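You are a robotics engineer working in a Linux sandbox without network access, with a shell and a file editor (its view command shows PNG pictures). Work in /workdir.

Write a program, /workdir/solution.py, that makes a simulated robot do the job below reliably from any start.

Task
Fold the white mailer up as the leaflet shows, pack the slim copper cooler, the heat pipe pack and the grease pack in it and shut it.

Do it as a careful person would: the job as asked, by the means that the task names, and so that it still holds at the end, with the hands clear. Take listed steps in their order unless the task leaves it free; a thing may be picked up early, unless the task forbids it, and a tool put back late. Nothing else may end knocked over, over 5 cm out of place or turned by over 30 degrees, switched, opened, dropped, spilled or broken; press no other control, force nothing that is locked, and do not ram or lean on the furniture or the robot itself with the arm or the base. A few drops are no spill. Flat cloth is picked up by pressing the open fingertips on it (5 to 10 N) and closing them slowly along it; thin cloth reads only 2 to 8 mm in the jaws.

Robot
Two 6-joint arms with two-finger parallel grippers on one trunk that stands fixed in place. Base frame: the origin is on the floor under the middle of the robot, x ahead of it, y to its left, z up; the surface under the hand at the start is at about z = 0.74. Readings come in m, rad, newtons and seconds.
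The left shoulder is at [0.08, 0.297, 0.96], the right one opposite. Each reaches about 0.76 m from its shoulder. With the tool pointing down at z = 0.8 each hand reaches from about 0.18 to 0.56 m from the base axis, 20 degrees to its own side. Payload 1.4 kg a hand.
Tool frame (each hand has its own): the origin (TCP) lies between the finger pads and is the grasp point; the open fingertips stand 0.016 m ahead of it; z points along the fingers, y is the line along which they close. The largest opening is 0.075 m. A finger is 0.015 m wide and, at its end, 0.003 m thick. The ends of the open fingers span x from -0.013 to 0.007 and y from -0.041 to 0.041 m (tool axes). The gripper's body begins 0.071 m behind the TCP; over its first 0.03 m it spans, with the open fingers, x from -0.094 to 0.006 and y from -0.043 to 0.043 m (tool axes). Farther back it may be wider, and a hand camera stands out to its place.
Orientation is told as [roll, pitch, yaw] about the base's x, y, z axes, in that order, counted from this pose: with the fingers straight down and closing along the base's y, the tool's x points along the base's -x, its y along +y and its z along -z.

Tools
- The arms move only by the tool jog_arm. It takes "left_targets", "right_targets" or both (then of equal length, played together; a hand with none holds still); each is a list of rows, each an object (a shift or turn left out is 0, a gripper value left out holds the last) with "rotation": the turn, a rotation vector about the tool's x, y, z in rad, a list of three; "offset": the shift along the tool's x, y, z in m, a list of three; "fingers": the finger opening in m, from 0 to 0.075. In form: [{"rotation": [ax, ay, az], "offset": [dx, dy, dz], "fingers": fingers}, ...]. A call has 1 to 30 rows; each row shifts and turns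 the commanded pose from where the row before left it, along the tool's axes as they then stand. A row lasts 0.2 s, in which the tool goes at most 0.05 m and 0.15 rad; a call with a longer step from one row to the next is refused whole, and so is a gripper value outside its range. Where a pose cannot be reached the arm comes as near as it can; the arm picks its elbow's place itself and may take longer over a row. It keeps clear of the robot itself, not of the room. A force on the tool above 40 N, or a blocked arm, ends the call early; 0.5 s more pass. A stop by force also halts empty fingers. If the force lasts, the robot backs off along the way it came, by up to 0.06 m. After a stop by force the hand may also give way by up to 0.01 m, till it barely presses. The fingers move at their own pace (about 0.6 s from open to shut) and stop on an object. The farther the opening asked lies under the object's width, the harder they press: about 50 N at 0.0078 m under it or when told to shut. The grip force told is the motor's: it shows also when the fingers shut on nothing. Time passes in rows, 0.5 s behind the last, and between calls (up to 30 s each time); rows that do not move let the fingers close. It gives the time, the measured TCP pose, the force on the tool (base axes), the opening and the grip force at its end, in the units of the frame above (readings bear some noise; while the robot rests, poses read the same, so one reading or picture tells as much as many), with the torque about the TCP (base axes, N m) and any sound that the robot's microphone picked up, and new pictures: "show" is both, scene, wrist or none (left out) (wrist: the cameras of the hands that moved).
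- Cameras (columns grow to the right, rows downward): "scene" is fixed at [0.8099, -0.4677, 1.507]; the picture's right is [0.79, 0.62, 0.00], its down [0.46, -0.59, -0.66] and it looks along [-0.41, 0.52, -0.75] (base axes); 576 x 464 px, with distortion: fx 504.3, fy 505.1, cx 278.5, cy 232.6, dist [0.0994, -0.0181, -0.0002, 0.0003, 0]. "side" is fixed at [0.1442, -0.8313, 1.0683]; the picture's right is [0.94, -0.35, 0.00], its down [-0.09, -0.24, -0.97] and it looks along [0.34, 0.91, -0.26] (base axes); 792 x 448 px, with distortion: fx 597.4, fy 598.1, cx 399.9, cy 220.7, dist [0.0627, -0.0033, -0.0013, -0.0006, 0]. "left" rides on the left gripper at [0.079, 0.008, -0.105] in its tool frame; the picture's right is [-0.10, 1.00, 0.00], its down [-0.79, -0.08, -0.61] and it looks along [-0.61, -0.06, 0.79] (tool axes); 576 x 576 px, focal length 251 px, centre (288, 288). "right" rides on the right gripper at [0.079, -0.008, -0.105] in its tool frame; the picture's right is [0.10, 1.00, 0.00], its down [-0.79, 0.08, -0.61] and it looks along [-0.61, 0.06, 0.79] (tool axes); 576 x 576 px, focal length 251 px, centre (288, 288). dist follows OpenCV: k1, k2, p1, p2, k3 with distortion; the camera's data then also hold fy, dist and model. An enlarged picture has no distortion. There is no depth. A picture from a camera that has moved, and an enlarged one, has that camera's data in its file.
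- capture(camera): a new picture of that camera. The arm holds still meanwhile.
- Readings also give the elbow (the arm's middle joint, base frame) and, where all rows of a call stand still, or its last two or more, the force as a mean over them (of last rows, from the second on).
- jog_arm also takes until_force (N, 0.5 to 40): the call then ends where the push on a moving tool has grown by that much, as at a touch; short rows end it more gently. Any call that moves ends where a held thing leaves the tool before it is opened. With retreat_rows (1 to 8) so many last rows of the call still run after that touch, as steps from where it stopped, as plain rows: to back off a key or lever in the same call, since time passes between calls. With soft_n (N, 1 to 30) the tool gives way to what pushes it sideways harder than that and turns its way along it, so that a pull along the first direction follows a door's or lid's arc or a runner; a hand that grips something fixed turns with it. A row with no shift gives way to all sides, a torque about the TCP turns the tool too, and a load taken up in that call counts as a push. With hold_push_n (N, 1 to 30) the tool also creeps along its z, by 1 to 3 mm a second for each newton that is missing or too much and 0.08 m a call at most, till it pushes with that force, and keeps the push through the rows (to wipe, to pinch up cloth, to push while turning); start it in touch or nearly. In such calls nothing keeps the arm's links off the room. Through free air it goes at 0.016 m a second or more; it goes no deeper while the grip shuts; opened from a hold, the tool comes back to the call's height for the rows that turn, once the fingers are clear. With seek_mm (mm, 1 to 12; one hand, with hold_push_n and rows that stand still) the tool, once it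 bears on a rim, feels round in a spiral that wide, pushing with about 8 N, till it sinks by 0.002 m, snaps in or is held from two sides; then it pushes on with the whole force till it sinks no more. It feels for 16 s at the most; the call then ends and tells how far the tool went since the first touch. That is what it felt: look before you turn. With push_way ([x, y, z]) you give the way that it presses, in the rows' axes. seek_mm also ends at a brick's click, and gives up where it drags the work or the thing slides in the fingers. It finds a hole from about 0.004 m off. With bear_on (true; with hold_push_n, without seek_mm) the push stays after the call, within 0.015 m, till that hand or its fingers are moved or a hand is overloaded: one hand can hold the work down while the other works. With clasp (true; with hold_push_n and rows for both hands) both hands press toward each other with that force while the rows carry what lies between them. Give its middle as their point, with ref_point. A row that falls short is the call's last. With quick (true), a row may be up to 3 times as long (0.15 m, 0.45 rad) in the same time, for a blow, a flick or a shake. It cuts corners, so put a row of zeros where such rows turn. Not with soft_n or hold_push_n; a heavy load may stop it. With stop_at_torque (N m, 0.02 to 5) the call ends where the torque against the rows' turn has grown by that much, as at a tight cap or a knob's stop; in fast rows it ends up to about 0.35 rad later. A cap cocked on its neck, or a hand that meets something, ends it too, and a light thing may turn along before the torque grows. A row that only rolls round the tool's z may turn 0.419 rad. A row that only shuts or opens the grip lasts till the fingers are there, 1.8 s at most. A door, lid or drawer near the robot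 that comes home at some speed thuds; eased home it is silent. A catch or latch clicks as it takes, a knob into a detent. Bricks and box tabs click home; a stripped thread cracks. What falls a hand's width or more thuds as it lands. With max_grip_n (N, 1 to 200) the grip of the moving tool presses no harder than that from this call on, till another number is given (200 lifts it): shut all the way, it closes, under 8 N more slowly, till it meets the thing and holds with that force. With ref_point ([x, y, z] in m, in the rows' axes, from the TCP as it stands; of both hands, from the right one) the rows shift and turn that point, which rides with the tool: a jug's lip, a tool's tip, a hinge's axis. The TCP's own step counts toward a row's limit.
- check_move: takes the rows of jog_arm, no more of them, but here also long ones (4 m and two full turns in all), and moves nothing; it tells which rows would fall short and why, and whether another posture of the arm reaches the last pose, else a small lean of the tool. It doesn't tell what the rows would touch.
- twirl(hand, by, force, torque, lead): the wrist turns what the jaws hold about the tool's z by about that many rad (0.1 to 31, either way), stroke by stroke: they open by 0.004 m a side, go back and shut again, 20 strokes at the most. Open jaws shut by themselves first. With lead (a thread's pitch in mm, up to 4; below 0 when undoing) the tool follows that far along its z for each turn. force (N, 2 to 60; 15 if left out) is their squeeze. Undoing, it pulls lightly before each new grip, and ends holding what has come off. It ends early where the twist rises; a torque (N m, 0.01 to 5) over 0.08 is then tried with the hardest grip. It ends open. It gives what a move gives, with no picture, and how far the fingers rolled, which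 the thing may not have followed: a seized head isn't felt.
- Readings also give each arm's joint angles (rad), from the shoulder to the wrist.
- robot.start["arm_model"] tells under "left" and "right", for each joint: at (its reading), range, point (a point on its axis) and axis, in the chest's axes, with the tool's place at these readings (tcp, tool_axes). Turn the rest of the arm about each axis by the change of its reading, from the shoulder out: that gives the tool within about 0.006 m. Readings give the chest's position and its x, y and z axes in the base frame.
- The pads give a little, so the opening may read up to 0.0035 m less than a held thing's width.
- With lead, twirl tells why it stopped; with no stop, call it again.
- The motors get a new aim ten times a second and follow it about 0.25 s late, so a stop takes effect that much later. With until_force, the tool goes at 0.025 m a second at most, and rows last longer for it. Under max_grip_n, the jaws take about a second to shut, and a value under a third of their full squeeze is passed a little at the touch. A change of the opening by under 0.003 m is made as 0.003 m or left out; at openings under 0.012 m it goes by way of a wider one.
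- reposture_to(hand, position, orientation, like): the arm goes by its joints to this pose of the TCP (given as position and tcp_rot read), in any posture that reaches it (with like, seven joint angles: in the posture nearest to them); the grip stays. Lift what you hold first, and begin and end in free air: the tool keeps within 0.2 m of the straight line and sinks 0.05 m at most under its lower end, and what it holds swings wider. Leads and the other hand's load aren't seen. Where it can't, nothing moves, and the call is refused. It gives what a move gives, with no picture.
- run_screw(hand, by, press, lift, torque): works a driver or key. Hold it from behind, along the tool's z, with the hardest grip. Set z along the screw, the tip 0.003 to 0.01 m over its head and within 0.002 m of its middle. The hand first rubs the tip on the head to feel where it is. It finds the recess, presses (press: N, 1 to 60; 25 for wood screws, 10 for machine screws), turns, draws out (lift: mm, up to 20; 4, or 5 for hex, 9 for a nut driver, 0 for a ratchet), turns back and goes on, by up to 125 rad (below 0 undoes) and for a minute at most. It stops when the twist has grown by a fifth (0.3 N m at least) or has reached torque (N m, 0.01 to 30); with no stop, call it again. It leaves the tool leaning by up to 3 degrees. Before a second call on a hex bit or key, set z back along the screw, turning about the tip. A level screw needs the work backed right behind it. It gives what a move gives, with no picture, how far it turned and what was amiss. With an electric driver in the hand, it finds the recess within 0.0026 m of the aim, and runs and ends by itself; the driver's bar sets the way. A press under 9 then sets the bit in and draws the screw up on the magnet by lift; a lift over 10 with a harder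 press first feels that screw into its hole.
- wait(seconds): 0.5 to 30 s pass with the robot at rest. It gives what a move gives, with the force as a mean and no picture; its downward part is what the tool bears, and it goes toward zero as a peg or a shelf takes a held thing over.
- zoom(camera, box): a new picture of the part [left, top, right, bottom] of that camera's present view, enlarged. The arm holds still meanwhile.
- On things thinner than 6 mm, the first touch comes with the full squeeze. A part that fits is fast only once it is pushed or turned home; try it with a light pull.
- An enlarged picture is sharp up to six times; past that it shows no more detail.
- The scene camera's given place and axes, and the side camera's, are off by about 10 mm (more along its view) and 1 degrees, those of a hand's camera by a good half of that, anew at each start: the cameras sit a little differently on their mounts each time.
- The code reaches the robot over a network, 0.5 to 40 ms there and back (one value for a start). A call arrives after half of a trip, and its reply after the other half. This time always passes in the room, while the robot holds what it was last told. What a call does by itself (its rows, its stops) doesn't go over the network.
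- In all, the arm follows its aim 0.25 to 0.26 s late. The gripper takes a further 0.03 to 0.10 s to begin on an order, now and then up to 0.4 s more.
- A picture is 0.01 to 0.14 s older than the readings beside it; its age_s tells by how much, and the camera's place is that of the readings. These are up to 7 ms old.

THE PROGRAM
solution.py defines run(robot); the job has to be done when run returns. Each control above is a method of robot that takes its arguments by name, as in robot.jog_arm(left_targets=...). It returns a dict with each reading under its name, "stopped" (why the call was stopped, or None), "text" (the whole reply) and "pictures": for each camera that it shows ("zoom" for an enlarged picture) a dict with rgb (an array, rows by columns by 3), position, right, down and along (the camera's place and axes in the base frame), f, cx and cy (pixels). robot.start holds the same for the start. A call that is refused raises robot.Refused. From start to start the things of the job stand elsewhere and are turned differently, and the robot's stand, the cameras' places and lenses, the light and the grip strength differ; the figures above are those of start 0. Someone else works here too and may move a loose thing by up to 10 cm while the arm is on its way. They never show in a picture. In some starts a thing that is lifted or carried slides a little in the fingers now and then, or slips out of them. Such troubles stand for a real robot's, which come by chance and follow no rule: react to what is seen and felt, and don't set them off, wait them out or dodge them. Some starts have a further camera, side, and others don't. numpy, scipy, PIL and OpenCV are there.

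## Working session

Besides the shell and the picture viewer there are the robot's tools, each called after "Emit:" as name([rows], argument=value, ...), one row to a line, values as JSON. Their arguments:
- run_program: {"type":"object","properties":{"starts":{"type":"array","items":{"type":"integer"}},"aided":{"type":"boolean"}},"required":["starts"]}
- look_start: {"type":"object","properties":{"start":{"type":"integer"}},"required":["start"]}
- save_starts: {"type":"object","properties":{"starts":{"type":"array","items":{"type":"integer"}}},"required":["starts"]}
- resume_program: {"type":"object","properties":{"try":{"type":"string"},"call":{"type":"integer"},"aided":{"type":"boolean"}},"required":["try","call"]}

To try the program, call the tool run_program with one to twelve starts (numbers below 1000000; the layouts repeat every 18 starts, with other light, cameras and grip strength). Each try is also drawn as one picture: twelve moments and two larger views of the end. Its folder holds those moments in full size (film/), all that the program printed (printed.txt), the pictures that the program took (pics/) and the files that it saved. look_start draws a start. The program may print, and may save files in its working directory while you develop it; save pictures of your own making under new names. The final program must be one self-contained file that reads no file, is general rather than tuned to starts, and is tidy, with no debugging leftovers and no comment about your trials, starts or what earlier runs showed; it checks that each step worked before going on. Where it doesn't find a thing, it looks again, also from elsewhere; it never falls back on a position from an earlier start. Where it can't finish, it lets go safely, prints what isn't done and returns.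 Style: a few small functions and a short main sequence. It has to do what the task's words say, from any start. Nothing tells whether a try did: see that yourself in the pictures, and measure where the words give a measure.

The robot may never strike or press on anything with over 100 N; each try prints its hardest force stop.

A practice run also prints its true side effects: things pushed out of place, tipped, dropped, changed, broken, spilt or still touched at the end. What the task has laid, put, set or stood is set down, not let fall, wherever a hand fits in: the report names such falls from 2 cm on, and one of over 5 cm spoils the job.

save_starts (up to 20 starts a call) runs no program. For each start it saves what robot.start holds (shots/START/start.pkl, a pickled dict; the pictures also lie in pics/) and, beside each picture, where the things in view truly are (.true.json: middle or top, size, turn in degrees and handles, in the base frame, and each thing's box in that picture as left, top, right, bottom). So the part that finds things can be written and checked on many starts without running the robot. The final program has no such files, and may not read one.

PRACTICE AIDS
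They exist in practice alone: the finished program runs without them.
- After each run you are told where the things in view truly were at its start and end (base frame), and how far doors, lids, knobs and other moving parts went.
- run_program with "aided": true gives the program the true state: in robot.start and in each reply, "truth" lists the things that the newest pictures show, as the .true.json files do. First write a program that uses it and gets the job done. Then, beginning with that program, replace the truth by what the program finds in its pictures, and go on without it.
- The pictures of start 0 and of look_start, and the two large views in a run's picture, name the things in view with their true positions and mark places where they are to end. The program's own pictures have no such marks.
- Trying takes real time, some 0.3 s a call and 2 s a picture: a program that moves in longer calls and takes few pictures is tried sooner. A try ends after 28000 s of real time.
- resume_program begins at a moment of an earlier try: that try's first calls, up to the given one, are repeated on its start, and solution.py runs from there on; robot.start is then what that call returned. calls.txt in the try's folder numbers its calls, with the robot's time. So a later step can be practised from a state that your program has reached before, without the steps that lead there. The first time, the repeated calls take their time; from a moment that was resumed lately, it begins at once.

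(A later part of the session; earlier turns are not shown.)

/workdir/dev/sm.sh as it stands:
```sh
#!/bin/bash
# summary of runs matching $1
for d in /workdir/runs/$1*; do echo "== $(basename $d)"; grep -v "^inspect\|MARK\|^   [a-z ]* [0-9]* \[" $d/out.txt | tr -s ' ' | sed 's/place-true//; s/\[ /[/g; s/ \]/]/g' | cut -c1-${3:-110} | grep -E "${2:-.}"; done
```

```bash
cd /workdir; cat dev/plan.py; cat dev/job.py
```

```text
from see import *
def posed(points,place):
    return points@turn([0,0,place[2]]).T+[*place[:2],0]
def item_outline(item,place):
    box=[(a,b,0) for a in np.linspace(-.5,.5,13) for b in(-.5,0,.5)]
    return posed(np.array(box)*[*item.size,0],place)
def gap(a,b):
    return np.linalg.norm(a[:,None,:2]-b[:,:2],axis=2).min()
def cells(points):
    return np.clip(np.round((points[...,:2]-GRID[0,0,:2])/CELL).astype(int),0,np.array(GRID.shape[:2])-1)
class Table:
    """The table's near edge, and the room between its side edges and the things that stand on it."""
    def __init__(s,views,mailer,found):
        card=from_above(views,lambda v:v.card,GRID); eye=1e5*UP
        loose=cv2.dilate(mailer.hit(eye,GRID-eye).astype('u1'),np.ones((5,5)))
        for item,place in found.items(): cv2.polylines(loose,[cells(item_outline(item,place))[:,::-1].astype(np.int32)],True,1,16)
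        strip=(loose==0)&(abs(GRID[...,0])<330)
        s.edge=GRID[0,np.argmax(((card<-.6)&strip).sum(0)>.65*strip.sum(0)),1]-CELL
        blocked=cv2.morphologyEx(((card>0)&(loose==0)&(GRID[...,1]>s.edge+70)).astype('u1'),cv2.MORPH_OPEN,np.ones((9,9)))
        s.free=cv2.distanceTransform(1-blocked,cv2.DIST_L2,5)*CELL
    def room(s,points):
        return s.free[tuple(cells(points).T)].min()
    def is_bare(s,points):
        return (s.free[tuple(np.moveaxis(cells(points),-1,0))]>8)&(points[...,1]>s.edge+8)&(abs(points[...,:2]-[0,400])<[520,400]).all(-1)
    def working_place(s):
        def cost(y):
            return abs(y-364)+9*(max(0,s.edge+76-y)+max(0,8-s.room(posed(EDGE_POINT,[0,y,0])))+max(0,14-abs(y-126-s.edge)))
        return np.array([0.,min(range(334,402,2),key=cost),0])
MIDDLE=np.array([0,45.,0])
def about(middle,angle):
    return np.r_[(middle-posed(MIDDLE,[0,0,angle]))[:2],angle]
def between(a,b,t):
    """The blank's place part way from a to b, turning about its middle."""
    return about(posed(MIDDLE,a)*(1-t)+posed(MIDDLE,b)*t,a[2]+t*wrapped(b[2]-a[2]))
def travel(a,b):
    return np.linalg.norm(posed(EDGE_POINT,a)-posed(EDGE_POINT,b),axis=1).max()
def sweep(stops):
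    return np.vstack([posed(EDGE_POINT,between(a,b,t)) for a,b in zip(stops,stops[1:]) for t in np.linspace(0,1,2+int(travel(a,b)/12))[1:]])
def route(table,start,goal):
    """The places that the blank passes: it is turned at a spot where that keeps it off the leaflet."""
    if abs(wrapped(start[2]))<.15: return [start,goal]
    for back in range(0,70,5):
        spot=posed(MIDDLE,goal)-back*Y; turning=[about(spot,start[2]),about(spot,0)]
        if table.room(sweep(turning))>30 or spot[1]<table.edge+90: break
    direct=[start,turning[1]]
    return (direct if table.room(sweep(direct))>30 else [start]+turning)+[goal]
from plan import *
from itertools import permutations
def hand(out,camera,lean,tilt=0):
    """Tool axes: jaws across a crease, wrist tipped by tilt to the camera's side and then by lean outward."""
    return turn(np.radians(lean)*np.cross(UP,out))@axes(UP*cos(tilt)+camera*sin(tilt),camera)
def raised(pose,z):
    return pose._replace(point=np.r_[pose.point[:2],z],force=np.zeros(3))
def look_pose(h,x,y,z,lean,tilt,roll):
    return Pose(np.array([h*x,y,z]),hand(h*X,-Y,lean,tilt)@turn([0,0,-h*np.radians(roll)]),75)
WIDE_LOOKS=[(130,290,240,0,2,0),(150,400,245,0,25,0),(380,420,230,10,25,0),(380,290,240,10,5,0)]
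NEAR_LOOKS=[(240,350,100,0,0,0),(220,400,130,-15,15,0),(100,450,110,5,40,0),(150,400,90,40,10,0),(120,300,100,50,-10,0),(150,290,110,15,12,80),(130,390,150,25,25,90),(120,400,180,25,10,-40)]
CHECK_LOOKS=[(125,320,200,0,5,0),(200,350,150,25,10,85)]
LID_LOOKS=[(110,420,275,18,15,85),(230,350,170,30,10,85),(135,320,230,0,15,0)]
HULL=np.array([[85,0,-108],[-75,35,-80],[-75,-35,-80],[-44,0,-150],[-44,0,-220],[-15,30,-30],[-15,-30,-30]]); HULL_RADIUS=np.array([30,25,25,35,45,22,22])
class Job(Hands):
    def __init__(s,robot,start):
        super().__init__(robot,start); s.mailer=Mailer(); s.items={}; s.table=None
    def in_table_frame(s): s.place=np.zeros(3)
    def in_mailer_frame(s): s.place=s.mailer.place
    def look(s,hands=HANDS):
        s.wait(.5); return [View(s.arm[h],s.robot.capture(camera=s.arm[h].name)['pictures'][s.arm[h].name]) for h in hands]
    def here(s,h):
        return Pose(s.tip(h),s.frame()[0].T@s.arm[h].true()[1],s.arm[h].grip)
    def tour(s,looks,hands=HANDS):
        frame=s.place; s.in_table_frame(); views=[]; low={h:[raised(s.here(h),105)] for h in hands if s.tip(h)[2]<90}
        if low: s.move(low,30)
        for look in looks: s.swing({h:[look_pose(h,*look)] for h in hands}); views+=s.look(hands)
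        s.place=frame; return views
    def can_take(s,h,pose):
        """Whether the arm reaches the pose with the gripper clear of the robot's beam, the leaflet and what stands of the mailer."""
        p,R=s.target(pose); hull=HULL@R.T+p; Q,t=[a[EDGE_PANEL] for a in s.mailer.panels()]; card=np.einsum('nij,nj->ni',Q,EDGE_POINT)+t
        room=np.min([np.linalg.norm(np.maximum(hull[:,1:]-[172,110],0),axis=1),s.table.free[tuple(cells(hull).T)]+hull[:,2]/3,np.linalg.norm(hull[:,None]-card,axis=2).min(1)],0)
        return (room>HULL_RADIUS).all() and s.arm[h].posture(p,R)[1]<.5
def agreement(misses):
    return np.array([(abs(m)<1.5).mean() if len(m)>10 else 0 for m in misses])
def survey(b):
    """Finds the flat blank, and from its outline how the arms and their cameras truly stand."""
    for attempt in range(3):
        views=b.tour(WIDE_LOOKS+NEAR_LOOKS); wide=views[:8]; score=search(b.mailer,wide,range(0,360,6))
        tips={a:fingertips([v for v in views if v.arm is a]) for a in b.arm.values()}
        fit(b.mailer,wide,(40,30,20,10),tips=tips); share=agreement(fit(b.mailer,views,(30,20,12,7,4,3),tips=tips)[0])
        print('survey',round(score,2),b.mailer.place*[1,1,57.3],np.sort(share)[:5]*100,np.median(share)); b.note('survey',views)
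        if score>.5 and np.percentile(share,20)>.7: break
    else: raise Trouble('the mailer was not found')
    for item in ITEMS: score,b.items[item]=find_item(item,wide); print('  ',item.name,round(score*100),b.items[item]*[1,1,57.3])
    b.table=Table(wide,b.mailer,b.items); print('   edge',b.table.edge)
def locate_blank(b):
    views=b.tour(WIDE_LOOKS[:1]); score=search(b.mailer,views,range(0,360,6)); share=agreement(fit(b.mailer,views,(20,12,7,4))[0])
    print('blank',round(score,2),b.mailer.place*[1,1,57.3],share*100); b.note('blank',views)
def pressing(b,h,point):
    inward=(b.arm[h].points[0]-point)*[1,1,0]; lean=np.interp(np.linalg.norm(inward),[380,580],[5,38]); inward=unit(inward)
    return Pose(point,axes(UP*cos(lean)+inward*sin(lean),turn(h*1.05*UP)@inward))
def stroke(b,tracks,press):
    """Presses the shut fingertips on the first point of each track and draws what lies under them along it."""
    poses={h:[pressing(b,h,p) for p in track] for h,track in tracks.items()}
    b.swing({h:[raised(p[0],70)] for h,p in poses.items()}); b.move({h:[raised(p[0],p[0].point[2]+7)] for h,p in poses.items()},settle=1)
    b.move({h:[p[0],p[0]._replace(force=-press*UP)] for h,p in poses.items()},8)
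    b.move({h:[v._replace(force=press*(.5*unit(v.point-u.point+1e-6)-UP)) for u,v in zip(p,p[1:])] for h,p in poses.items()},8)
    ends={h:p[-1]._replace(point=np.r_[b.tip(h)[:2],p[-1].point[2]]) for h,p in poses.items()}
    b.move({h:[p._replace(force=-press*UP),p,raised(p,60)] for h,p in ends.items()},15)
PRESS_POINTS=[np.array([s*x,y,2.]) for s in HANDS for x,y in((205,0),(130,0),(115,-88),(115,88),(50,-92),(50,0),(55,130),(105,182),(50,200),(35,265))]
def press_tracks(b,places):
    """The widest pair of points on the blank that the two hands can follow through these places."""
    tracks=[np.array([posed(p,place) for place in places]) for p in PRESS_POINTS]
    tracks=[t for t in tracks if t[:,1].min()>max(b.table.edge+20,250)]
    usable={h:[t for t in tracks if (h*t[:,0]).min()>-70 and all(b.can_take(h,pressing(b,h,p)) for p in(t[0],t[-1],t[0]+70*UP,t[-1]+60*UP))] for h in HANDS}
    pairs=[(np.linalg.norm(r[0]-l[0])-.3*abs(r[:,1].mean()-380)-.3*abs(l[:,1].mean()-380),{1:r,-1:l}) for r in usable[1] for l in usable[-1] if (r-l)[:,0].min()>120 and np.linalg.norm(r[0]-l[0])>225]
    return max(pairs,key=lambda p:p[0])[1] if pairs else None
def drag_blank(b,goal):
    for n in range(24):
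        now=b.mailer.place.copy()
        if (abs(np.r_[(now-goal)[:2],wrapped(now[2])])<np.array([12,4,.035])*max(1,n/12)).all(): return
        aim=next(p for p in route(b.table,now,goal)[1:] if travel(now,p)>25 or p is goal)
        for length in(150,90,50):
            share=min(1.2,length/travel(now,aim)); tracks=press_tracks(b,[between(now,aim,t) for t in np.linspace(0,share,6)])
            if tracks: break
        else: raise Trouble('the mailer is out of reach')
        print('  aim',between(now,aim,share)*[1,1,57.3]); stroke(b,tracks,8); locate_blank(b)
    raise Trouble('the mailer would not slide into place')

def holding(place,lean,grip,z=0):
    u=turn([0,0,place[2]])@X; return Pose(np.r_[place[:2],3+lean/12+z],axes(UP*cos(lean)+u*sin(lean),u),grip)
def both_ways(place): return place,place+[0,0,np.pi]
def grasp(b,item,place):
    for lean in(20,30,12,38,45):
        for h in sorted(HANDS,key=lambda h:-h*place[0]):
            for p in both_ways(place):
                pose=holding(p,lean,min(75,item.size[1]+24))
                if h*place[0]>-60 and all(b.can_take(h,q) for q in(pose,raised(pose,80),pose._replace(point=pose.point+8*Y))): return h,lean,pose
def rest(h): return Pose(np.array([h*270,340,150.]),hand(h*X,-Y,10,0),0)
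def seek(b,item):
    """Looks the whole table over for the item."""
    score,b.items[item]=find_item(item,b.tour(WIDE_LOOKS)); print('  seek',item.name,round(score*100),b.items[item]*[1,1,57.3])
def pick(b,item):
    """Takes the item up; gives the hand and its lean."""
    for attempt in range(8):
        place=b.items[item]; plan=grasp(b,item,place)
        if not plan:
            h=1 if place[0]>0 else -1; top=np.r_[place[:2],15]; way=np.array([h*340,430,15])-top
            b.swing({-h:[rest(-h)]}); stroke(b,{h:[top+way*t*min(1,90/np.linalg.norm(way)) for t in(0,.1,.5,1)]},5); seek(b,item); continue
        h,lean,pose=plan
        if np.linalg.norm(b.tip(h)[:2]-pose.point[:2])>25 or b.tip(h)[2]>60:
            b.tour([]); b.swing({h:[raised(pose,110)],-h:[rest(-h)]})
        b.move({h:[raised(pose,30)]},settle=1); views=b.look([h]); score,seen=find_item(item,views,place[:2],(110,110)); b.note('pick',views)
        print('  pick',item.name,h,lean,round(score*100),seen*[1,1,57.3],(seen-place)*[1,1,57.3])
        if score<.25: seek(b,item); continue
        b.items[item]=seen
        if np.linalg.norm((seen-place)[:2])>5 or abs(wrapped(2*(seen-place)[2]))>.2: continue
        pose=pose._replace(point=np.r_[seen[:2],pose.point[2]]); b.move({h:[pose]},10,settle=1); shut=pose._replace(grip=0)
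        b.move({h:[shut]*6},max_grip_n=12); print('   width',b.arm[h].width)
        if holds(b,h,item): b.move({h:[raised(shut,80)]})
        if holds(b,h,item): return h,lean
        b.move({h:[b.here(h)._replace(grip=75)]*3+[raised(pose,80)._replace(grip=75)]},max_grip_n=200); seek(b,item)
    raise Trouble(f'the {item.name} could not be picked up')
def holds(b,h,item):
    return abs(b.arm[h].width-item.size[1]+1)<4
def set_down(b,h,item,pose,height):
    """Lowers the item onto the pose and lets go; tells whether it was still held."""
    z=pose.point[2]; b.track([{h:[raised(pose,u)]} for u in(height-10,z+25,z+8)],12); held=holds(b,h,item)
    if held: b.move({h:[raised(pose,z-4)]},12)
    free=pose._replace(grip=item.size[1]+12); b.move({h:[free]*3*held+[raised(free,height)]},25,max_grip_n=200); return held
def clear_way(b,goal):
    """Sets aside the items that the blank would run into, or that lie where the hands will work."""
    swept=sweep(route(b.table,b.mailer.place,goal))[::3]; start,end=posed(EDGE_POINT,b.mailer.place),posed(EDGE_POINT,goal)
    def in_the_way(item):
        outline=item_outline(item,b.items[item]); return gap(outline,swept)<min(25,gap(outline,start)-3) or gap(outline,end)<40
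    def spot_for(item,h,lean):
        for x,y,a in[(x,y,a) for x in(400,440,480,360) for y in(430,480,380,530,330) for a in(-90,-60,-120)]:
            place=np.array([h*x,y,np.radians(a)]); outline=item_outline(item,place); pose=holding(place,lean,0)
            others=[swept]+[item_outline(*other) for other in b.items.items() if other[0]!=item]
            if min(gap(outline,o) for o in others)>55 and b.table.room(outline)>40 and outline[:,1].min()>b.table.edge+30 and b.can_take(h,pose) and b.can_take(h,raised(pose,80)): return place,pose
        raise Trouble(f'no room to set the {item.name} aside')
    for item in ITEMS:
        for attempt in range(3):
            if in_the_way(item):
                h,lean=pick(b,item); place,pose=spot_for(item,h,lean); print('  park',item.name,place*[1,1,57.3])
                b.swing({h:[raised(pose,70)]}); b.items[item]=place
                if not set_down(b,h,item,pose,70): seek(b,item)
def pack(b,item,level):
    b.in_table_frame(); h,lean=pick(b,item); b.in_mailer_frame()
    put=holding(np.array([0,0,np.pi*(h<0)]),lean,0,3+16*level); gate=put._replace(point=np.array([h*220,-10,125]))
    b.swing({h:[gate]}); b.move({h:[raised(put,110)]},30); held=set_down(b,h,item,put,110); b.move({h:[gate._replace(grip=b.arm[h].grip)]},30); print('  packed',held)
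def inspect(b,hands=HANDS):
    views=b.tour(LID_LOOKS if b.mailer['outer',-1] >60 else CHECK_LOOKS,hands); before=b.mailer.place.copy()
    share=agreement(fit(b.mailer,views,(14,9,6,4,3),np.where(b.mailer.angles!=0,6,.7)*(np.arange(len(NAMES))>0))[0])
    print('inspect',(b.mailer.place-before)*[1,1,57.3],share*100); b.note('inspect',views)
```

```bash
cd /workdir; cat dev/steps.py; cat dev/main.py
```

```text
from job import *
def outer(R,out,grip):
    return np.sign(R[:,1]@out)*grip/2
def holder(h,x,y,lean=30,tilt=15,press=12):
    return Pose(np.array([x,y,2.]),hand(h*X,-Y,lean,tilt),0,0,-press*UP)
def aside(h): return Pose(np.array([h*270,-20,130.]),hand(h*X,-Y,10,0),0)

def prise(b,h,name,hinge,out,camera,length,tilt=0,also={},top=34,hold=0):
    for attempt in range(4):
        if prise1(b,h,name,hinge,out,camera,length,tilt,also,top,hold): return
        b.spy()
def prise1(b,h,name,hinge,out,camera,length,tilt,also,top,hold):
    grip=length-3; shut=length-28; k=outer(hand(out,camera,0,tilt),out,grip); axis=b.frame()[0]@np.cross(UP,out)
    at=lambda lean,z,grip=grip:Pose(hinge+out*(length+4)+z*UP+camera*(z<0)*tilt/5,hand(out,camera,lean,tilt),grip,k)
    b.swing({h:[at(5,60)],**also}); b.move({h:[at(5,8)]},settle=2)
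    b.move({h:[at(5,-18)]},8); free=b.arm[h].moment@axis
    lean=5; on_table=b.fake or posed(hinge+out*(length+2),b.mailer.place)[1]>b.table.edge
    for lean in np.arange(2.8,-3,-0.6) if on_table else []:
        b.move({h:[at(lean,-18)]},6)
        if (b.arm[h].moment@axis-free)/grip*1e3>7 or b.fake: break
    b.move({h:[at(lean,-18,shut)]},max_grip_n=10)
    w=length-7 if b.fake else b.arm[h].width; k=-np.sign(k)*w/2
    pivot=hinge+7*out if b.fake else b.tip(h,k); pivot[2]=-17; pivot+=camera*tilt/5
    roll=[Pose(pivot,hand(out,camera,-a,tilt),shut,k) for a in range(0,top-3,2)]
    b.move({h:roll},6); hold and b.wait(hold); b.spy(); held=b.fake or b.arm[h].width>shut+3
    z=(b.tip(h,k)[2] if held and not b.fake else 6)+1; loose=raised(roll[-1],z)
    b.move({h:[loose,loose,loose._replace(grip=length),raised(loose,z+3)._replace(grip=length)]},24)
    b.move({h:[raised(loose,40)._replace(grip=length,axes=hand(out,camera,-20,tilt)),raised(loose,105)._replace(grip=length,axes=hand(out,camera,0,tilt))]},30,max_grip_n=200)
    print('  prise',name,'lean',round(lean,1),'w',round(w,1),held,on_table); b.mailer[name]=12; return held

def press_down(b,h,hold,start,height=60):
    """Brings the pusher to its start and the other hand onto the base."""
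    b.swing({h:[raised(start,height)],-h:[raised(hold,height)]})
    b.move({h:[raised(start,start.point[2]+8)],-h:[raised(hold,8)]},settle=1)
    b.move({h:[start],-h:[raised(hold,0),hold]},8)
    return hold._replace(point=b.tip(-h))
def overfold(b,h,name,at,stops,hold,view,height=60,away=None):
    """at(angle): the pusher's pose behind the panel at that angle."""
    hold=press_down(b,h,hold,at(stops[0]),height)
    stages=[{h:[at(a) for a in np.linspace(u,v,2+int((v-u)/12))[1:]],-h:[hold]} for u,v in zip(stops,stops[1:])]
    extra=b.track(stages,10)
    b.mailer[name]=stops[-1]; b.spy(); b.wait(4)
    back=[at(a) for a in np.linspace(stops[-1]-10,95,5)]+[away or at(62)]; back=[p._replace(force=(p.force+extra[h])*max(0,1-i/4)*0.7) for i,p in enumerate(back)]
    b.move({h:back},14)
    b.mailer[name]=90; b.move({h:[raised(back[-1],110)],-h:[raised(hold,2),raised(hold,height)]})
    b.spy()

def front_wall(b):
    H=np.array([70,-56.5,0])
    prise(b,1,'front',H,-Y,X,67.5,also={-1:[aside(-1)]},top=38,hold=4); inspect(b)
    front_over(b)
def front_over(b):
    H=np.array([55,-56.5,0])
    def at(a):
        lean=np.interp(a,[13,45],[np.interp(b.mailer.place[1],[340,360],[4,15]),np.interp(b.mailer.place[1],[340,360],[22,28])]); R=hand(-Y,X,lean,np.interp(a,[13,100],[18,28]))
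        u,z=(69.5,4.5) if a<5 else (67.5*cos(a)-15*sin(lean)-np.interp(a,[13,35],[4,7]),max(4.5,1.5+67.5*sin(a)-15*cos(lean))) if a<66 else (52*cos(a+3),1.5+52*sin(a+3))
        return Pose(H-u*Y+z*UP,R,75,outer(R,-Y,75),(Y*sin(a)+UP*cos(a))*np.interp(a,[15,40],[0,3.5]))
    overfold(b,1,'front',at,[0,15,24,36,50,68,90,110,128,140,150,154],holder(-1,-22,22,22,3,16),H)

def front_ear(b,h):
    H=np.array([h*90,-56.5,0]); R=lambda a:hand(h*X,-Y,np.interp(a,[-45,30],[44,52]),np.interp(a,[-45,0,150],[-18,-8,4]))
    def at(a):
        x,y=[np.interp(a,[-60,-45,-10,30,60,90,120,150],v) for v in([146,122,127,125,109,90,70,52],[-104,-101,-72,-44,-28,-22,-20,-28])]
        return Pose(np.array([h*x,y,15]),R(a),force=(Y*cos(a)-h*X*sin(a))*np.interp(a,[-30,0],[0,1.2]))
    overfold(b,h,('front ear',h),at,[-60,-45,60,120,148,150],holder(-h,-h*35,0,12,3),H,110,at(90)._replace(point=np.array([h*118,-22,15])))

def back_ear(b,h):
    H=np.array([h*90,76,0])
    prise(b,h,('back ear',h),H,h*X,-Y,52.7,tilt=15,also={-h:[aside(-h)]}); inspect(b)
    R=hand(h*X,-Y,40,10); at=lambda a:Pose(H+h*X*(68.7 if a<5 else 45.7 if a<15 else 40.7*cos(a))+UP*(3.5 if a<15 else 1.5+40.7*sin(a)),R,force=(UP*cos(a)-h*X*sin(a))*np.interp(a,[10,30],[0,1.5]))
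    overfold(b,h,('back ear',h),at,[0,10,90,152,154],holder(-h,-h*25,35,15,15),H)

def side_lift(b,h):
    H=np.array([h*168.2,0,0])
    prise(b,h,('inner',h),H,h*X,-Y,66.3,also={-h:[aside(-h)]}); b.spy()

def on_back_ear(h,a,slant,grip=0,press=0):
    """A pinch on a back ear with the back wall at angle a; slant is the tool's angle to the wall's normal."""
    u,n=np.interp(slant,[-20,50],[36,32]),np.interp(slant,[-20,50],[30,28])
    return Pose(np.array([h*90,56.5+u*cos(a)-n*sin(a),1.5+u*sin(a)+n*cos(a)]),hand(h*X,-Y,0,a-slant),grip,0,-press*UP)
def drawn_back(pose,by):
    return pose._replace(point=pose.point-by*pose.axes[:,2],force=np.zeros(3))
def back_wall(b):
    held=None; V=np.array([0,80,50])
    for h,a0,a1,slant in((-1,0,28,-9),(1,28,60,20),(-1,60,86,44)):
        start=on_back_ear(h,a0,slant,26); above=drawn_back(start,45)
        if not held: b.swing({h:[raised(above,130)],-h:[raised(drawn_back(on_back_ear(-h,28,20,26),45),130)]})
        b.move({h:[above]},settle=1); b.move({h:[start]},12,settle=1)
        b.move({h:[start._replace(grip=0)]*3}); b.spy()
        if held: b.move({-h:[held._replace(grip=26)]*3+[drawn_back(held,50)._replace(grip=26)],h:[on_back_ear(h,a0,slant,0,4)]})
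        b.mailer['back']=a1
        b.move({h:[on_back_ear(h,a,slant,0,4) for a in np.linspace(a0,a1,5)]},10); held=on_back_ear(h,a1,slant); b.spy()
    b.keep=on_back_ear(h,a1,slant,0,8); b.move({h:[b.keep]}); b.spy()

def rolling(h,x,z,lean,grip,fx=0,fz=0):
    R=hand(h*X,-Y,lean,np.interp(z,[5,60],[12,24]) if x>150 else 24)
    return Pose(np.array([h*x,-8,z]),R,grip,-outer(R,h*X,grip),np.array([h*fx,0,fz]))
def side_roll(b,h):
    V=np.array([h*120,0,60]); A=b.mailer
    def up(a):
        r=np.interp(a,[0,20,60,100],[135,131,126,121])
        return rolling(h,93.3+r*cos(a),3.5+r*sin(a),np.interp(a,[0,40],[50,44]),round(np.interp(a,[55,95],[0,70])),-0.9*sin(a),0.9*cos(a))
    def over(a):
        r=np.interp(a,[40,90],[52,29]); lean=np.interp(a,[20,90,130],[44,40,28]); f=115/r; x=93.3-r*sin(a)-1.5*cos(a)
        return rolling(h,x,69.5+r*cos(a)+1.5*sin(a),lean,round(np.interp(a,[40,80],[70,35]) if a<80 else max(28,(94.8-x)/cos(lean))),-f*cos(min(a,90)),-f*sin(a))
    def down(a):
        lean=np.interp(a,[48,60,70],[28,14,2]); r=np.interp(a,[48,66],[23,62]); x=86.4-r*cos(a)-1.5*sin(a)
        return rolling(h,x,68.7-r*sin(a)+1.5*cos(a),lean,round((94.8-x)/cos(lean)),0,-110/r*cos(a))
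    start=rolling(h,250,3.5,50,0)
    b.swing({h:[raised(start,70)]}); b.move({h:[raised(start,10)]},settle=1); b.move({h:[start]},8); b.peek(h,(228,190,348,310)); b.move({h:[rolling(h,228,3.5,50,0)]},8); b.peek(h,(228,190,348,310)); b.spy()
    A['outer',h]=90; U=[up(a) for a in np.linspace(0,98,16)[1:]]; b.move({h:U[:2]},14); b.peek(h,(228,190,348,310)); b.spy(); b.move({h:U[2:]},14); b.spy()
    A['top',h]=90; b.move({h:[over(a) for a in np.linspace(8,130,13)[1:]]},10); b.spy()
    A['inner',h]=70; b.move({h:[down(a) for a in np.linspace(48,70,9)[1:]]},10); b.spy()
    seat(b,h)
def on_side(h,z,grip,press=0): return rolling(h,89.9,z,0,grip,0,-press)._replace(finger=0)
def seat(b,h):
    V=np.array([h*90,0,50]); b.mailer['inner',h]=90
    b.move({h:[on_side(h,10,0)]*3},6); b.spy()
    b.move({h:[on_side(h,10,0)]*3},6,max_grip_n=6)
    b.move({h:[on_side(h,6,0,12)]*2},6); b.spy()
    b.move({h:[on_side(h,10,0)]+[on_side(h,10,26)]*2+[drawn_back(on_side(h,10,26),85)]},max_grip_n=200)
    p=Pose(np.array([h*87,-20,72]),hand(h*X,-Y,0,20),0)
    b.move({h:[raised(p,85)]*3},settle=1)
    b.move({h:[p,p._replace(force=-17*UP)]},6); b.move({h:[p,raised(p,90)]}); b.spy()
def take_side(b,h):
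    b.move({h:[drawn_back(on_side(h,25,28),62)]},settle=1); b.move({h:[on_side(h,25,28)]},12)
    b.move({h:[on_side(h,25,0)]*3+[on_side(h,25,0,7)]})

LID=np.array([0,59,69.5])
def along(a): return UP*cos(a)-Y*sin(a)
def on_rim(h,x=80,lean=55): return Pose(np.array([h*x,-12,72.]),hand(h*X,-Y,lean,15),0,0,-16*UP)
def hold_rim(b,h,also={},p=None):
    p=p or on_rim(h); b.swing({h:[drawn_back(raised(p,90),70),raised(p,90)],**also},settle=1); b.move({h:[raised(p,72),p]},8)
def leave_rim(b,h,p=None):
    p=p or on_rim(h); b.move({h:[raised(p,74),drawn_back(raised(p,84),10),drawn_back(raised(p,90),70)]},25)
def on_wing(h,a,grip=0,lean=29,lid=4):
    out=h*X*cos(a)+along(lid+90)*sin(a)
    return Pose(LID+h*82*X+68*along(lid)+43*out,axes(along(lid)*cos(lean)+out*sin(lean),out),grip)
def wing(b,h,most=150):
    V=LID+60*UP; start=on_wing(h,0,36,lid=0)
    hold_rim(b,-h,{h:[drawn_back(start,110),drawn_back(start,45)]}); b.move({h:[drawn_back(start,45)]},settle=1); b.move({h:[start]},12)
    b.move({h:[start._replace(grip=0)]*3}); b.spy(); b.mailer['wing',h]=most; b.mailer['lid']=4
    b.move({h:[on_wing(h,a) for a in np.linspace(0,most,16)]},14); b.spy(); b.wait(4)
    b.mailer['wing',h]=88; b.move({h:[on_wing(h,a) for a in np.linspace(most,90,7)]},20)
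    free=on_wing(h,90,30); b.move({h:[free]*2+[drawn_back(free,50)]},25); b.spy()
    b.swing({h:[drawn_back(on_wing(h,20,30),110)]}); leave_rim(b,-h)
def on_flap(h,lid,flap,grip=0,lean=30,x=45,r=38):
    d=along(lid+flap)
    return Pose(LID+h*x*X+109.5*along(lid)+r*d,axes(d*cos(lean)+h*X*sin(lean),h*X-d),grip)
def flap_path(h,stops,**k):
    return [on_flap(h,*p,**k) for u,v in zip(stops,stops[1:]) for p in np.linspace(u,v,2+int(abs(np.subtract(u,v)).max()/12))[1:]]
def crease_flap(b,h=1,lid=-80,flap=105):
    V=LID+60*UP; start=on_flap(h,0,0,44)
    b.swing({h:[drawn_back(start,45)._replace(point=start.point+[h*110,-35,25]),drawn_back(start,45)]},settle=1); b.move({h:[start]},12)
    b.move({h:[start._replace(grip=0)]*3}); b.spy(); b.mailer['lid'],b.mailer['flap']=lid,flap
    b.move({h:flap_path(h,[(0,0),(0,25),(lid,flap)])},14); b.spy(); b.wait(4)
    end=lid*.6+4,flap*.6-4; b.mailer['lid'],b.mailer['flap']=end
    b.move({h:flap_path(h,[(lid,flap),end])},20)
    free=on_flap(h,*end,44); b.move({h:[free]*2+[drawn_back(free,45),drawn_back(free,45)._replace(point=free.point+[h*120,-60,40])]},25); b.spy()
def hook(h,lid,flap,gap=0,push=0,slack=0):
    """One fingertip on the flap's outside; from 25 degrees on, the other on the lid's."""
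    n=along(lid+flap+90); R=hand(-Y,h*X,26,25); p=LID-h*20*X+109.5*along(lid)+35*along(lid+flap)-(1.5+gap)*n
    m=along(max(lid,26)-90); span=(LID+109.5*along(lid)+1.5*m-p)@m/(along(-64)@m)
    grip=min(75,round(np.interp(lid,[-42,0,26],[10,span+12,span])+slack))
    return Pose(p,R,grip,outer(R,-Y,grip),push*along(lid+180+np.interp(flap,[58,90],[-32,0]))+np.interp(lid,[25,38,52],[0,1.5,3.5])*(gap==0)*along(lid+90))
def on_lid(h,a,grip,tilt,press=0,s=80,gap=0):
    R=hand(-Y,h*X,tilt,25)
    return Pose(LID-h*20*X+s*along(a)-(3+gap)*along(a+90),R,grip,-outer(R,-Y,grip),press*along(a+90))
TUCK=[(-20,72,3,1),(5,88,0,2),(24,100,0,2.5),(36,108,0,3.5),(46,112,0,3.5),(58,112,0,3),(70,108,0,2)]
def shut(b,h=1,x=88.5):
    lid,flap=b.mailer['lid'],b.mailer['flap']; start=hook(h,lid,flap,24,0,20*(lid>0)); up=drawn_back(start,45)
    way={h:[up._replace(point=up.point+[h*120,-30,20]),up]}
    rim=on_rim(-h,x,40); hold_rim(b,-h,way,rim)
    b.move({h:[start]},12,settle=1); b.spy()
    stops=[(lid,flap,10,0)]+[s for s in TUCK if s[0]>min(lid+4,40)]
    stages=[{h:[hook(h,*s)]} for u,v in zip(stops,stops[1:]) for s in np.linspace(u,v,4)[1:]]
    w=stages[-1][h][-1].grip; stages+=[{h:[on_lid(h,a,grip,tilt,4)]} for a,grip,tilt in((72,w+12,22),(75,70,14),(82,70,8))]
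    b.track(stages,10,.8,after=lambda e:b.spy(),loose=X); leave_rim(b,-h,rim)
    b.mailer['lid'],b.mailer['flap']=90,90
    b.move({h:[on_lid(h,92,70,8,9)]},6); b.spy(); b.wait(8)
    b.move({h:[on_lid(h,90,70,8,gap=g) for g in(0,30,150)]},15); b.spy()
from steps import *
def arrange(b):
    goal=b.table.working_place(); print('goal',goal); clear_way(b,goal); b.mark('parked'); drag_blank(b,goal)
def resurvey(b):
    survey(b); b.in_mailer_frame()
def right_side(b):
    b.move({1:[raised(drawn_back(on_back_ear(1,60,20,26),50),110)]}); inspect(b,[1]); side_roll(b,1)
def left_side(b):
    take_side(b,1); held=on_back_ear(-1,86,44,26); b.move({-1:[held]*3+[drawn_back(held,70)]}); inspect(b,[-1]); side_roll(b,-1)
    b.move({1:[on_side(1,25,0)]+[on_side(1,25,26)]*2+[drawn_back(on_side(1,25,26),85)]}); inspect(b)
def flap(b):
    hold_rim(b,1); crease_flap(b,-1); leave_rim(b,1); inspect(b)
def then(f,*a): return lambda b:(f(b,*a),inspect(b))
STAGES=[('survey',survey),('drag',arrange),('cal',resurvey),('be1',then(back_ear,1)),('be2',then(back_ear,-1)),('sl1',then(side_lift,1)),('sl2',then(side_lift,-1)),('fw',then(front_wall)),('fe1',then(front_ear,1)),('fe2',then(front_ear,-1)),
 ('bw',back_wall),('r1',right_side),('r2',left_side),('w1',then(wing,1)),('w2',then(wing,-1)),('cf',flap)]+[(f'p{k}',lambda b,k=k:pack(b,ITEMS[k],k)) for k in range(3)]+[('pk',inspect),('shut',shut),('end',inspect)]
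```

```bash
cd /workdir; sed -n 335,376p dev/final.py; cat dev/dv.py; cat dev/devh.py | head -130; cat sol.sh o.sh sm.sh show.sh dev/sol.sh dev/o.sh 2>/dev/null; cat solution.py; ls; ls dev
```

```text
            shift, spin = self.stride(start, end)
            rows.append({'offset': (shift / 1e3).tolist(), 'rotation': spin.tolist()})
            if grip != before:
                rows[-1]['fingers'] = float(np.clip(grip, 0, 75)) / 1e3
        return rows


class Hands:
    """Moves the two arms through poses. Poses are given in the frame at self.frame, and by hand: {hand: [poses]}."""

    def __init__(self, robot):
        self.robot = robot
        self.arms = {1: Arm('right', robot.start), -1: Arm('left', robot.start)}
        self.frame = np.zeros(3)
        self.clicks = 0

    def take(self, reply):
        for arm in self.arms.values():
            arm.read(reply)
        self.clicks += str(reply.get('heard')).count('click')
        return reply['stopped']

    def wait(self, seconds):
        self.take(self.robot.wait(seconds=seconds))

    def heading(self):
        return turn(self.frame[2] * UP)

    def here(self, hand, finger=0):
        arm = self.arms[hand]
        tcp, axes = arm.true(arm.joints)
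        point = (tcp + axes @ fingertip(finger) - [*self.frame[:2], 0]) @ self.heading()
        return Pose(point, self.heading().T @ axes, arm.grip, finger)

    def target(self, pose):
        axes = self.heading() @ pose.axes
        return posed(pose.point, self.frame) - axes @ fingertip(pose.finger), axes

    def send(self, aims, **options):
        """Plays lists of aims of equal length; tells whether they ran to their end."""
        counts = np.max([self.arms[hand].row_counts(steps) for hand, steps in aims.items()], 0)
        aims = {self.arms[hand]: self.arms[hand].divided(steps, counts) for hand, steps in aims.items()}
import sys,pickle,os,glob,io,traceback
from steps import *
import devh
from devh import TN,sh,Counter
from PIL import Image
def true_place(T):
    m=[t for t in T if t['name']=='white mailer']
    return np.array([-m[0]['centre'][1]*1e3,m[0]['centre'][0]*1e3,wrapped(np.radians(m[0]['yaw']+90))]) if m else None
def true_angles(T): return {TN[t['name'][13:]]:t['now'] for t in T if 'now' in t}
class Dev(Job):
    fake=False; k=0; verbose=False; shown={}; spying=False; truth=[]; time=0; offset=None
    cloud=devh.Dev.cloud
    angle=property(lambda s:s.mailer)
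    def move(s,poses,*a,**k): Job.move(s,poses,*a,**k); s.report(poses)
    def swing(s,poses,*a,**k): Job.swing(s,poses,*a,**k); s.report(poses)
    report=devh.Dev.report
    def clear(s,h):
        return devh.Dev.clear(s,h)
    def take(s,r):
        if r.get('heard'): print('   SOUND',r['heard'])
        return Job.take(s,r)
    def play(s,paths,settle,**o):
        if not s.fake: return Job.play(s,paths,settle,**o)
        for h,p in paths.items():
            a=s.arm[h]; a.q=a.goal=a.aim=p[-1][0]; a.grip=a.width=p[-1][2]
    def wait(s,t):
        if not s.fake: Job.wait(s,t)
    def look(s,hands=HANDS):
        s.wait(.5); out=[]
        for h in hands:
            r=s.robot.capture(camera=s.arm[h].name); v=View(s.arm[h],r['pictures'][s.arm[h].name]); v.log=(h,v.q,r['pictures'][s.arm[h].name],r.get('truth',[])); out.append(v)
        return out
    def note(s,label,views):
        s.k+=1; T=[t for v in views for t in v.log[3]]; A=true_angles(T); p=true_place(T)
        L=[(h,q,dict(pic,rgb=cv2.imencode('.png',pic['rgb'])[1]),T) for h,q,pic,T in(v.log for v in views)]
        pickle.dump((L,{h:a.error.copy() for h,a in s.arm.items()},s.mailer.place.copy(),s.mailer.angles.copy(),dict(s.items.items() and {k.name:v for k,v in s.items.items()})),open(f'n{s.k:02d}_{label}.pkl','wb'))
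        if p is not None and label!='pick': print(f'  >> n{s.k:02d} t={s.reply["clock"]:.0f} place-true',(s.mailer.place-p)*[1,1,57.3],' '.join(f'{sh(k)}={v:.0f}/{s.mailer[k]:.0f}' for k,v in sorted(A.items(),key=lambda kv:sh(kv[0])) if abs(v-s.shown.get(k,0))>1.5)); s.shown={**s.shown,**A}
        sys.stdout.flush()
    def spy(s,pt=np.array([0,10,85]),half=140):
        if s.fake or not s.spying: return
        cam=s.spying if s.spying in s.start['pictures'] else 'scene'; s.k+=1; M,o=s.mailer.frame(); c=s.start['pictures'][cam]; H,W=c['rgb'].shape[:2]
        P=((o+M@pt+740*UP)/1e3)@FROM_BASE; u,v=devh.project(c,P); k=c['f']*half/1e3/((P-c['position'])@c['along'])
        r=s.robot.zoom(camera=cam,box=[int(max(0,u-k)),int(max(0,v-k)),int(min(W,u+k)),int(min(H,v+k))]); Image.fromarray(r['pictures']['zoom']['rgb']).save(f'e{s.k:02d}.png')
        T=r.get('truth',[]); A=true_angles(T); p=true_place(T)
        print(f'  >> e{s.k:02d}',' '.join(f'{sh(k)}={v:.0f}' for k,v in sorted(A.items(),key=lambda kv:sh(kv[0])) if abs(v-s.shown.get(k,0))>0.9),'|',p*[1,1,57.3] if p is not None else ''); s.shown={**s.shown,**{k:v for k,v in A.items() if abs(v-s.shown.get(k,0))>0.9}}; sys.stdout.flush()
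    def peek(s,h,box=(168,168,408,408)):
        s.k+=1; Image.fromarray(s.robot.zoom(camera=s.arm[h].name,box=list(box))['pictures']['zoom']['rgb']).save(f'e{s.k:02d}.png')
    def mark(s,name):
        if s.fake: return
        r=s.robot; s.calls=r.n; s.robot=None; s.reply=dict(s.reply,pictures=None); s.where=os.path.basename(os.getcwd()); items=s.items; s.items={k.name:v for k,v in items.items()}; s.stage=name
        pickle.dump(s,open(f'mark_{name}.pkl','wb')); s.robot=r; s.items=items; print('----- MARK',name,'call',r.n,'t',round(s.reply['clock'])); sys.stdout.flush()
def begin(robot,mark=None):
    sys.stdout=open('out.txt','w')
    if mark:
        run,name=mark.split(':'); b=pickle.load(open(glob.glob(f"/workdir/runs/{run}/mark_{name}.pkl" if "start" in run else f"/workdir/runs/{run}*/mark_{name}.pkl")[0],'rb')); b.robot=Counter(robot,b.calls); b.k=0
        b.items={it:b.items[it.name] for it in ITEMS if it.name in b.items}; pickle.dump(b.start,open('start.pkl','wb')); return b
    b=Dev(Counter(robot,0),robot.start); b.start={k:v for k,v in robot.start.items()}; b.stage=None; pickle.dump(b.start,open('start.pkl','wb')); return b
def fake(y=364,x=0,a=0):
    st=pickle.load(open('/workdir/shots/4/start.pkl','rb')); b=Dev(None,st); b.fake=b.verbose=True; b.mailer.place[:]=x,y,np.radians(a); b.in_mailer_frame(); return b
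def go(b,stages,last=None):
    names=[n for n,_ in stages]
    try:
        for n,f in stages[names.index(b.stage)+1 if b.stage else 0:]:
            f(b); b.mark(n)
            if n==last: break
    except Exception as e: print("FAILED",repr(e)[:300],[f"{f.name}:{f.lineno}" for f in traceback.extract_tb(e.__traceback__)][1:])
    sys.stdout.flush()
def load(path):
    start=pickle.load(open(os.path.dirname(path)+'/start.pkl','rb')); L,err,place,angles,items=pickle.load(open(path,'rb')); arms={1:Arm('right',start),-1:Arm('left',start)}; views=[]; m=Mailer(); m.place[:]=place; m.angles[:]=angles
    for h,q,pic,T in L: arms[h].q=q; arms[h].error[:]=err[h]; views.append(View(arms[h],dict(pic,rgb=cv2.imdecode(pic['rgb'],1)))); views[-1].truth=T
    return m,views,items
def draw(views,m=None,name='/workdir/pics/m.png',cols=4,w=400):
    T=[]
    for v in views:
        im=np.clip(v.rgb*.85,0,255).astype('u1').copy()
        if hasattr(v,'model'): m=v.model
        if m:
            R,t=[a[EDGE_PANEL] for a in m.panels()]
            for p in v.pixels(np.einsum('nij,nj->ni',R,EDGE_POINT+1.5*UP)+t):
                if abs(p).max()<2000: cv2.circle(im,tuple(np.round(p).astype(int).tolist()),1,(255,0,0),-1)
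            v.outline(m,4)
            for p in v.debug[1]: cv2.circle(im,tuple(np.round(p).astype(int).tolist()),2,(0,0,255),-1)
        T.append(cv2.resize(im,(w,w),interpolation=cv2.INTER_AREA))
    T+=[T[0]*0]*(-len(T)%cols); Image.fromarray(np.vstack([np.hstack(T[i:i+cols]) for i in range(0,len(T),cols)])).save(name)
import sys,pickle,os,glob
from core import *
from PIL import Image
from blank import project
np.set_printoptions(precision=1,suppress=True,linewidth=200)
TN={'front wall':'front','back wall':'back','lid':'lid','tuck flap':'flap'}
for w,s in(('right',1),('left',-1)):
    for a,b in(('front ear','front ear'),('back ear','back ear'),('outer wall','outer'),('wall top','top'),('inner wall','inner'),('lid wing','wing')): TN[w+' '+a]=(b,s)
def sh(k): return k[0].upper()+(k[1] if k=='flap' else '') if isinstance(k,str) else ''.join(w[0] for w in k[0].split())+'+-'[k[1]<0]
def gpoints(g):
    t=[0,10,22,39,51,58,70]; xm=[-5,-11,-20,-40,-60,-80,-98]; th=[2.5,5,8,12,16,18,20]; P=[]; lab=[]
    for k in(1,-1):
        for d in np.arange(0,80,4.):
            x0=np.interp(d,t,xm); T=np.interp(d,t,th)
            for x in np.linspace(x0,7,int((7-x0)/4)+2):
                for y in(0,T*np.interp(x,[x0,max(x0+1,-10)],[.4,1])): P.append((x,k*(g/2+y),16-d)); lab.append('f%+d t%d'%(k,d))
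    W=max(43,g/2+22)
    for x in np.linspace(-94,6,21):
        for y in np.linspace(-W,W,21):
            for d in(80 if abs(y)>43 else 87,100): P.append((x,y,16-d)); lab.append('rail')
    for a in range(0,360,12):
        for d in range(100,211,8): P.append((-44+29*cos(a),29*sin(a),16-d)); lab.append('cyl')
        for d in range(210,250,8): P.append((-44+42*cos(a),42*sin(a),16-d)); lab.append('wrist')
    for x in np.linspace(70,100,6):
        for y in np.linspace(-18,18,6):
            for d in(108,124,140): P.append((x,y,16-d)); lab.append('cam')
    for x in range(-15,80,5): P.append((x,0,-125)); lab.append('stalk')
    return np.array(P),lab
def pdist(P,poly):
    A=np.array(poly,float); B=np.roll(A,-1,0); d=B-A; v=P[:,None,:2]-A
    t=np.clip((v*d).sum(2)/(d*d).sum(1),0,1); e=np.linalg.norm(v-t[...,None]*d,axis=2).min(1)
    c=((A[:,1]>P[:,1:2])!=(B[:,1]>P[:,1:2]))&(P[:,:1]<A[:,0]+d[:,0]*(P[:,1:2]-A[:,1])/np.where(d[:,1]==0,1e-9,d[:,1]))
    return np.hypot(np.where(c.sum(1)%2,0,e),P[:,2]-1.5)-1.5
class Counter:
    def __init__(s,r,n): s.r=r; s.n=n; s.start=r.start
    def __getattr__(s,k):
        f=getattr(s.r,k)
        def g(**a): s.n+=1; return f(**a)
        return g
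class Dev(Hands):
    fake=False; k=0; verbose=True; shown={}
    def move(s,poses,*a,**k):
        r=Hands.move(s,poses,*a,**k); s.report(poses); return r
    def swing(s,poses,*a,**k):
        r=Hands.swing(s,poses,*a,**k); s.report(poses); return r
    def take(s,r):
        for l in r['text'].split('\n'):
            if any(w in l.lower() for w in('sound','click','thud','heard')): print('   SOUND',l[:120])
        return Hands.take(s,r)
    def report(s,poses):
        if not s.verbose: return
        for h,p in poses.items():
            a=s.arm[h]; p=p[-1]
            if s.fake: print(' LR'[(h+3)//2],np.round(p.point),'q',np.degrees(a.goal).round().astype(int).tolist(),s.clear(h))
            else: print(' LR'[(h+3)//2],np.round(p.point),'e',s.tip(h,p.finger)-p.point,'F',(s.frame()[0].T@a.force).round(),'w %.1f/%.0f t %.0f'%(a.width,a.squeeze,s.reply['clock']))
    def cloud(s,h,q=None):
        a=s.arm[h]; p,R=a.true(a.goal if q is None else q); G,lab=gpoints(a.grip); W=[G@R.T+p]
        p0,_,P,A=a.chain(a.goal if q is None else q); P=P+p-p0; c=P[4]+A[4]*((P[5]-P[4])@A[4]); u=A[4]*np.sign(A[4]@(P[3]-P[2])); v=np.cross(u,R[:,2])
        H=[c+t*u+r*(v*cos(k)+R[:,2]*sin(k)) for t in range(0,105,8) for k in range(0,360,15) for r in([33] if t<100 else [10,22,33])]
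        d=unit(P[3]-P[2]); v=unit(np.cross(d,UP)); w=np.cross(d,v)
        F=[P[3]-t*d+36*(v*cos(k)+w*sin(k)) for t in range(-30,200,12) for k in range(0,360,20)]
        return np.vstack(W+[H,F]),lab+['motor']*len(H)+['arm']*len(F)
    def clear(s,h):
        W,lab=s.cloud(h); M,o=s.frame(); P=(W-o)@M; out=[]; deep=np.array([not(l[0]=='f' and int(l.split('t')[1])<9) for l in lab])
        for n,(R,t) in panel_frames(s.angle).items():
            d=pdist((P-t)@R,PANELS[n].outline)+np.where(deep,0,0 if abs(R[2,2])<.999 else 99)
            d=d+np.where(P[:,2]<12,99*(abs(R[2,2])>.999),0); i=d.argmin()
            if d[i]<7: out.append('%s:%.0f(%s)'%(sh(n),d[i],lab[i]))
        d=np.linalg.norm(np.maximum(W[:,[1,2]]-[172,110],0),axis=1); i=d.argmin()
        if d[i]<10: out.append('BEAM:%.0f(%s)'%(d[i] if d[i] else (W[:,1]-172)[d==0].min(),lab[i]))
        body=np.array([l[0]!='f' for l in lab]); 
        if P[body,2].min()<25: out.append('TABLE:%.0f'%P[body,2].min())
        from scipy.spatial import cKDTree
        d=cKDTree(s.cloud(-h)[0]).query(W)[0].min()
        if d<45: out.append('ARM:%.0f'%d)
        return ' '.join(out)
    def play(s,paths,settle,**o):
        if not s.fake: return Hands.play(s,paths,settle,**o)
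        for h,p in paths.items():
            a=s.arm[h]; a.q=a.goal=a.aim=p[-1][0]; a.grip=a.width=p[-1][2]
        s.time+=0.7+0.2*max(map(len,paths.values()))+settle*.7
        return True
    def wait(s,t):
        if s.fake: s.time+=t
        else: s.take(s.robot.wait(seconds=t))
    def look(s,cam,pt=None,half=100,sync=False):
        if s.fake: return
        s.k+=1; name=f'e{s.k:02d}'; M,o=s.frame()
        if cam in(1,-1):
            p,R=s.arm[cam].true(); sg=-cam; cam=s.arm[cam].name
            c=dict(position=(p+R@[79,8*sg,-105])/1e3,right=R@[-.1*sg,1,0],down=R@[-.79,-.08*sg,-.61],along=R@[-.61,-.06*sg,.79],f=251,cx=288,cy=288); H=W=576
        else: c=s.start['pictures'][cam]; H,W=c['rgb'].shape[:2]
        if pt is None: r=s.robot.capture(camera=cam); pic=r['pictures'][cam]
        else:
            P=(o+M@pt)/1e3; u,v=project(c,P); k=c['f']*half/1e3/((P-c['position'])@c['along'])
            r=s.robot.zoom(camera=cam,box=[int(max(0,u-k)),int(max(0,v-k)),int(min(W,u+k)),int(min(H,v+k))]); pic=r['pictures']['zoom']
        Image.fromarray(pic['rgb']).save(name+'.png'); T=r.get('truth',[])
        pickle.dump((cam,pic,T,{h:a.q for h,a in s.arm.items()},s.place.copy()),open(name+'.pkl','wb'))
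        now={TN[t['name'][13:]]:t['now'] for t in T if 'now' in t}; s.now=now; m=[t for t in T if t['name']=='white mailer']
        print('  >>',name,' '.join(f'{sh(k)}={v:.0f}' for k,v in sorted(now.items(),key=lambda kv:sh(kv[0])) if abs(v-s.shown.get(k,0))>0.9),'|',*[(t['centre'],t['yaw'],t['tilt']) for t in m])
        s.shown={**s.shown,**{k:v for k,v in now.items() if abs(v-s.shown.get(k,0))>0.9}}
        if sync and m:
            new=np.r_[np.array(m[0]['centre'][:2])*1e3,np.radians(m[0]['yaw'])]; d=new-s.place; d[2]=(d[2]+np.pi)%(2*np.pi)-np.pi
            s.place=s.place+np.where(abs(d)>[.7,.7,.011],d,0)
        sys.stdout.flush(); return now
    def mark(s,name):
        if s.fake: print('-----',name,round(s.time)); return
        r=s.robot; s.calls=r.n; s.robot=None; s.reply=dict(s.reply,pictures=None); s.where=os.path.basename(os.getcwd())
        pickle.dump(s,open(f'/workdir/dev/marks/{name}.pkl','wb')); s.robot=r; print('----- MARK',name,s.where,'call',r.n); sys.stdout.flush()
def begin(robot,mark=None,start=4,cx=None):
    if robot is not None: sys.stdout=open('out.txt','w')
    if mark and robot is not None:
        b=pickle.load(open(f'/workdir/dev/marks/{mark}.pkl','rb')); b.robot=Counter(robot,b.calls); b.k=0
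        for a in b.arm.values():
            if not hasattr(a,'bend'): a.bend=np.zeros(6); a.push=np.zeros(3)
        return b
    st=pickle.load(open(f'/workdir/shots/{start}/start.pkl','rb')); b=Dev(robot and Counter(robot,0),st); b.start=st; b.angle={k:0 for k in PANELS}
    c=pickle.load(open('/workdir/dev/cal4.pkl','rb'))
    for a in b.arm.values(): a.error=c[a.name].copy(); a.error[6:9]*=1e3; a.error[11:14]*=1e3
    x,y,a=pickle.load(open('/workdir/dev/poses.pkl','rb'))[start]; b.place=np.array([cx or x*1e3,y*1e3,a]); b.fake=robot is None; b.time=0
    return b
#!/bin/bash
# sol.sh mark last [code]
cat > /workdir/solution.py <<F
import sys; sys.path.insert(0,'/workdir/dev')
from dv import *
from main import *
def run(robot):
    b=begin(robot,'$1'); ${3:-pass}
    go(b,STAGES,'$2')
F
cd /workdir; python -c "import solution"; [ -n "$1" ] && grep "MARK ${1#*:} " runs/${1%:*}*/out.txt -H
#!/bin/bash
cd /workdir; d=$(ls -d runs/* | tail -1); echo $d; grep -E "${1:-.}" $d/out.txt | cut -c1-${2:-140}
import sys; sys.path.insert(0,'/workdir/dev')
from dv import *
from main import *
def run(robot):
    b=begin(robot,'080_start3:r1'); b.verbose=True; b.spying='side'
    go(b,STAGES,'r2')
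dev
pics
runs
shots
solution.py
start0
__pycache__
an_cal.py
an_cal2.py
an_cal3.py
blank.py
cal.pkl
cal4.pkl
cal4.py
core.py
ctl.py
devh.py
dv.py
final.py
fk.py
geo.py
gshape.py
house.py
items.pkl
items.py
job.py
kin.py
lib0.py
main.py
marks
mont.py
o.sh
old
plan.py
poses.pkl
pre.txt
pre2.txt
rect.py
see.py
show.sh
sm.sh
sol.sh
st.sh
steps.py
stiff.py
survey0.py
t_cal.py
t_cmp.py
t_e.py
t_it.py
t_it2.py
t_loc.py
t_map.py
t_plan.py
t_prep.py
t_scan.py
t_tip.py
top.py
top2.py
```

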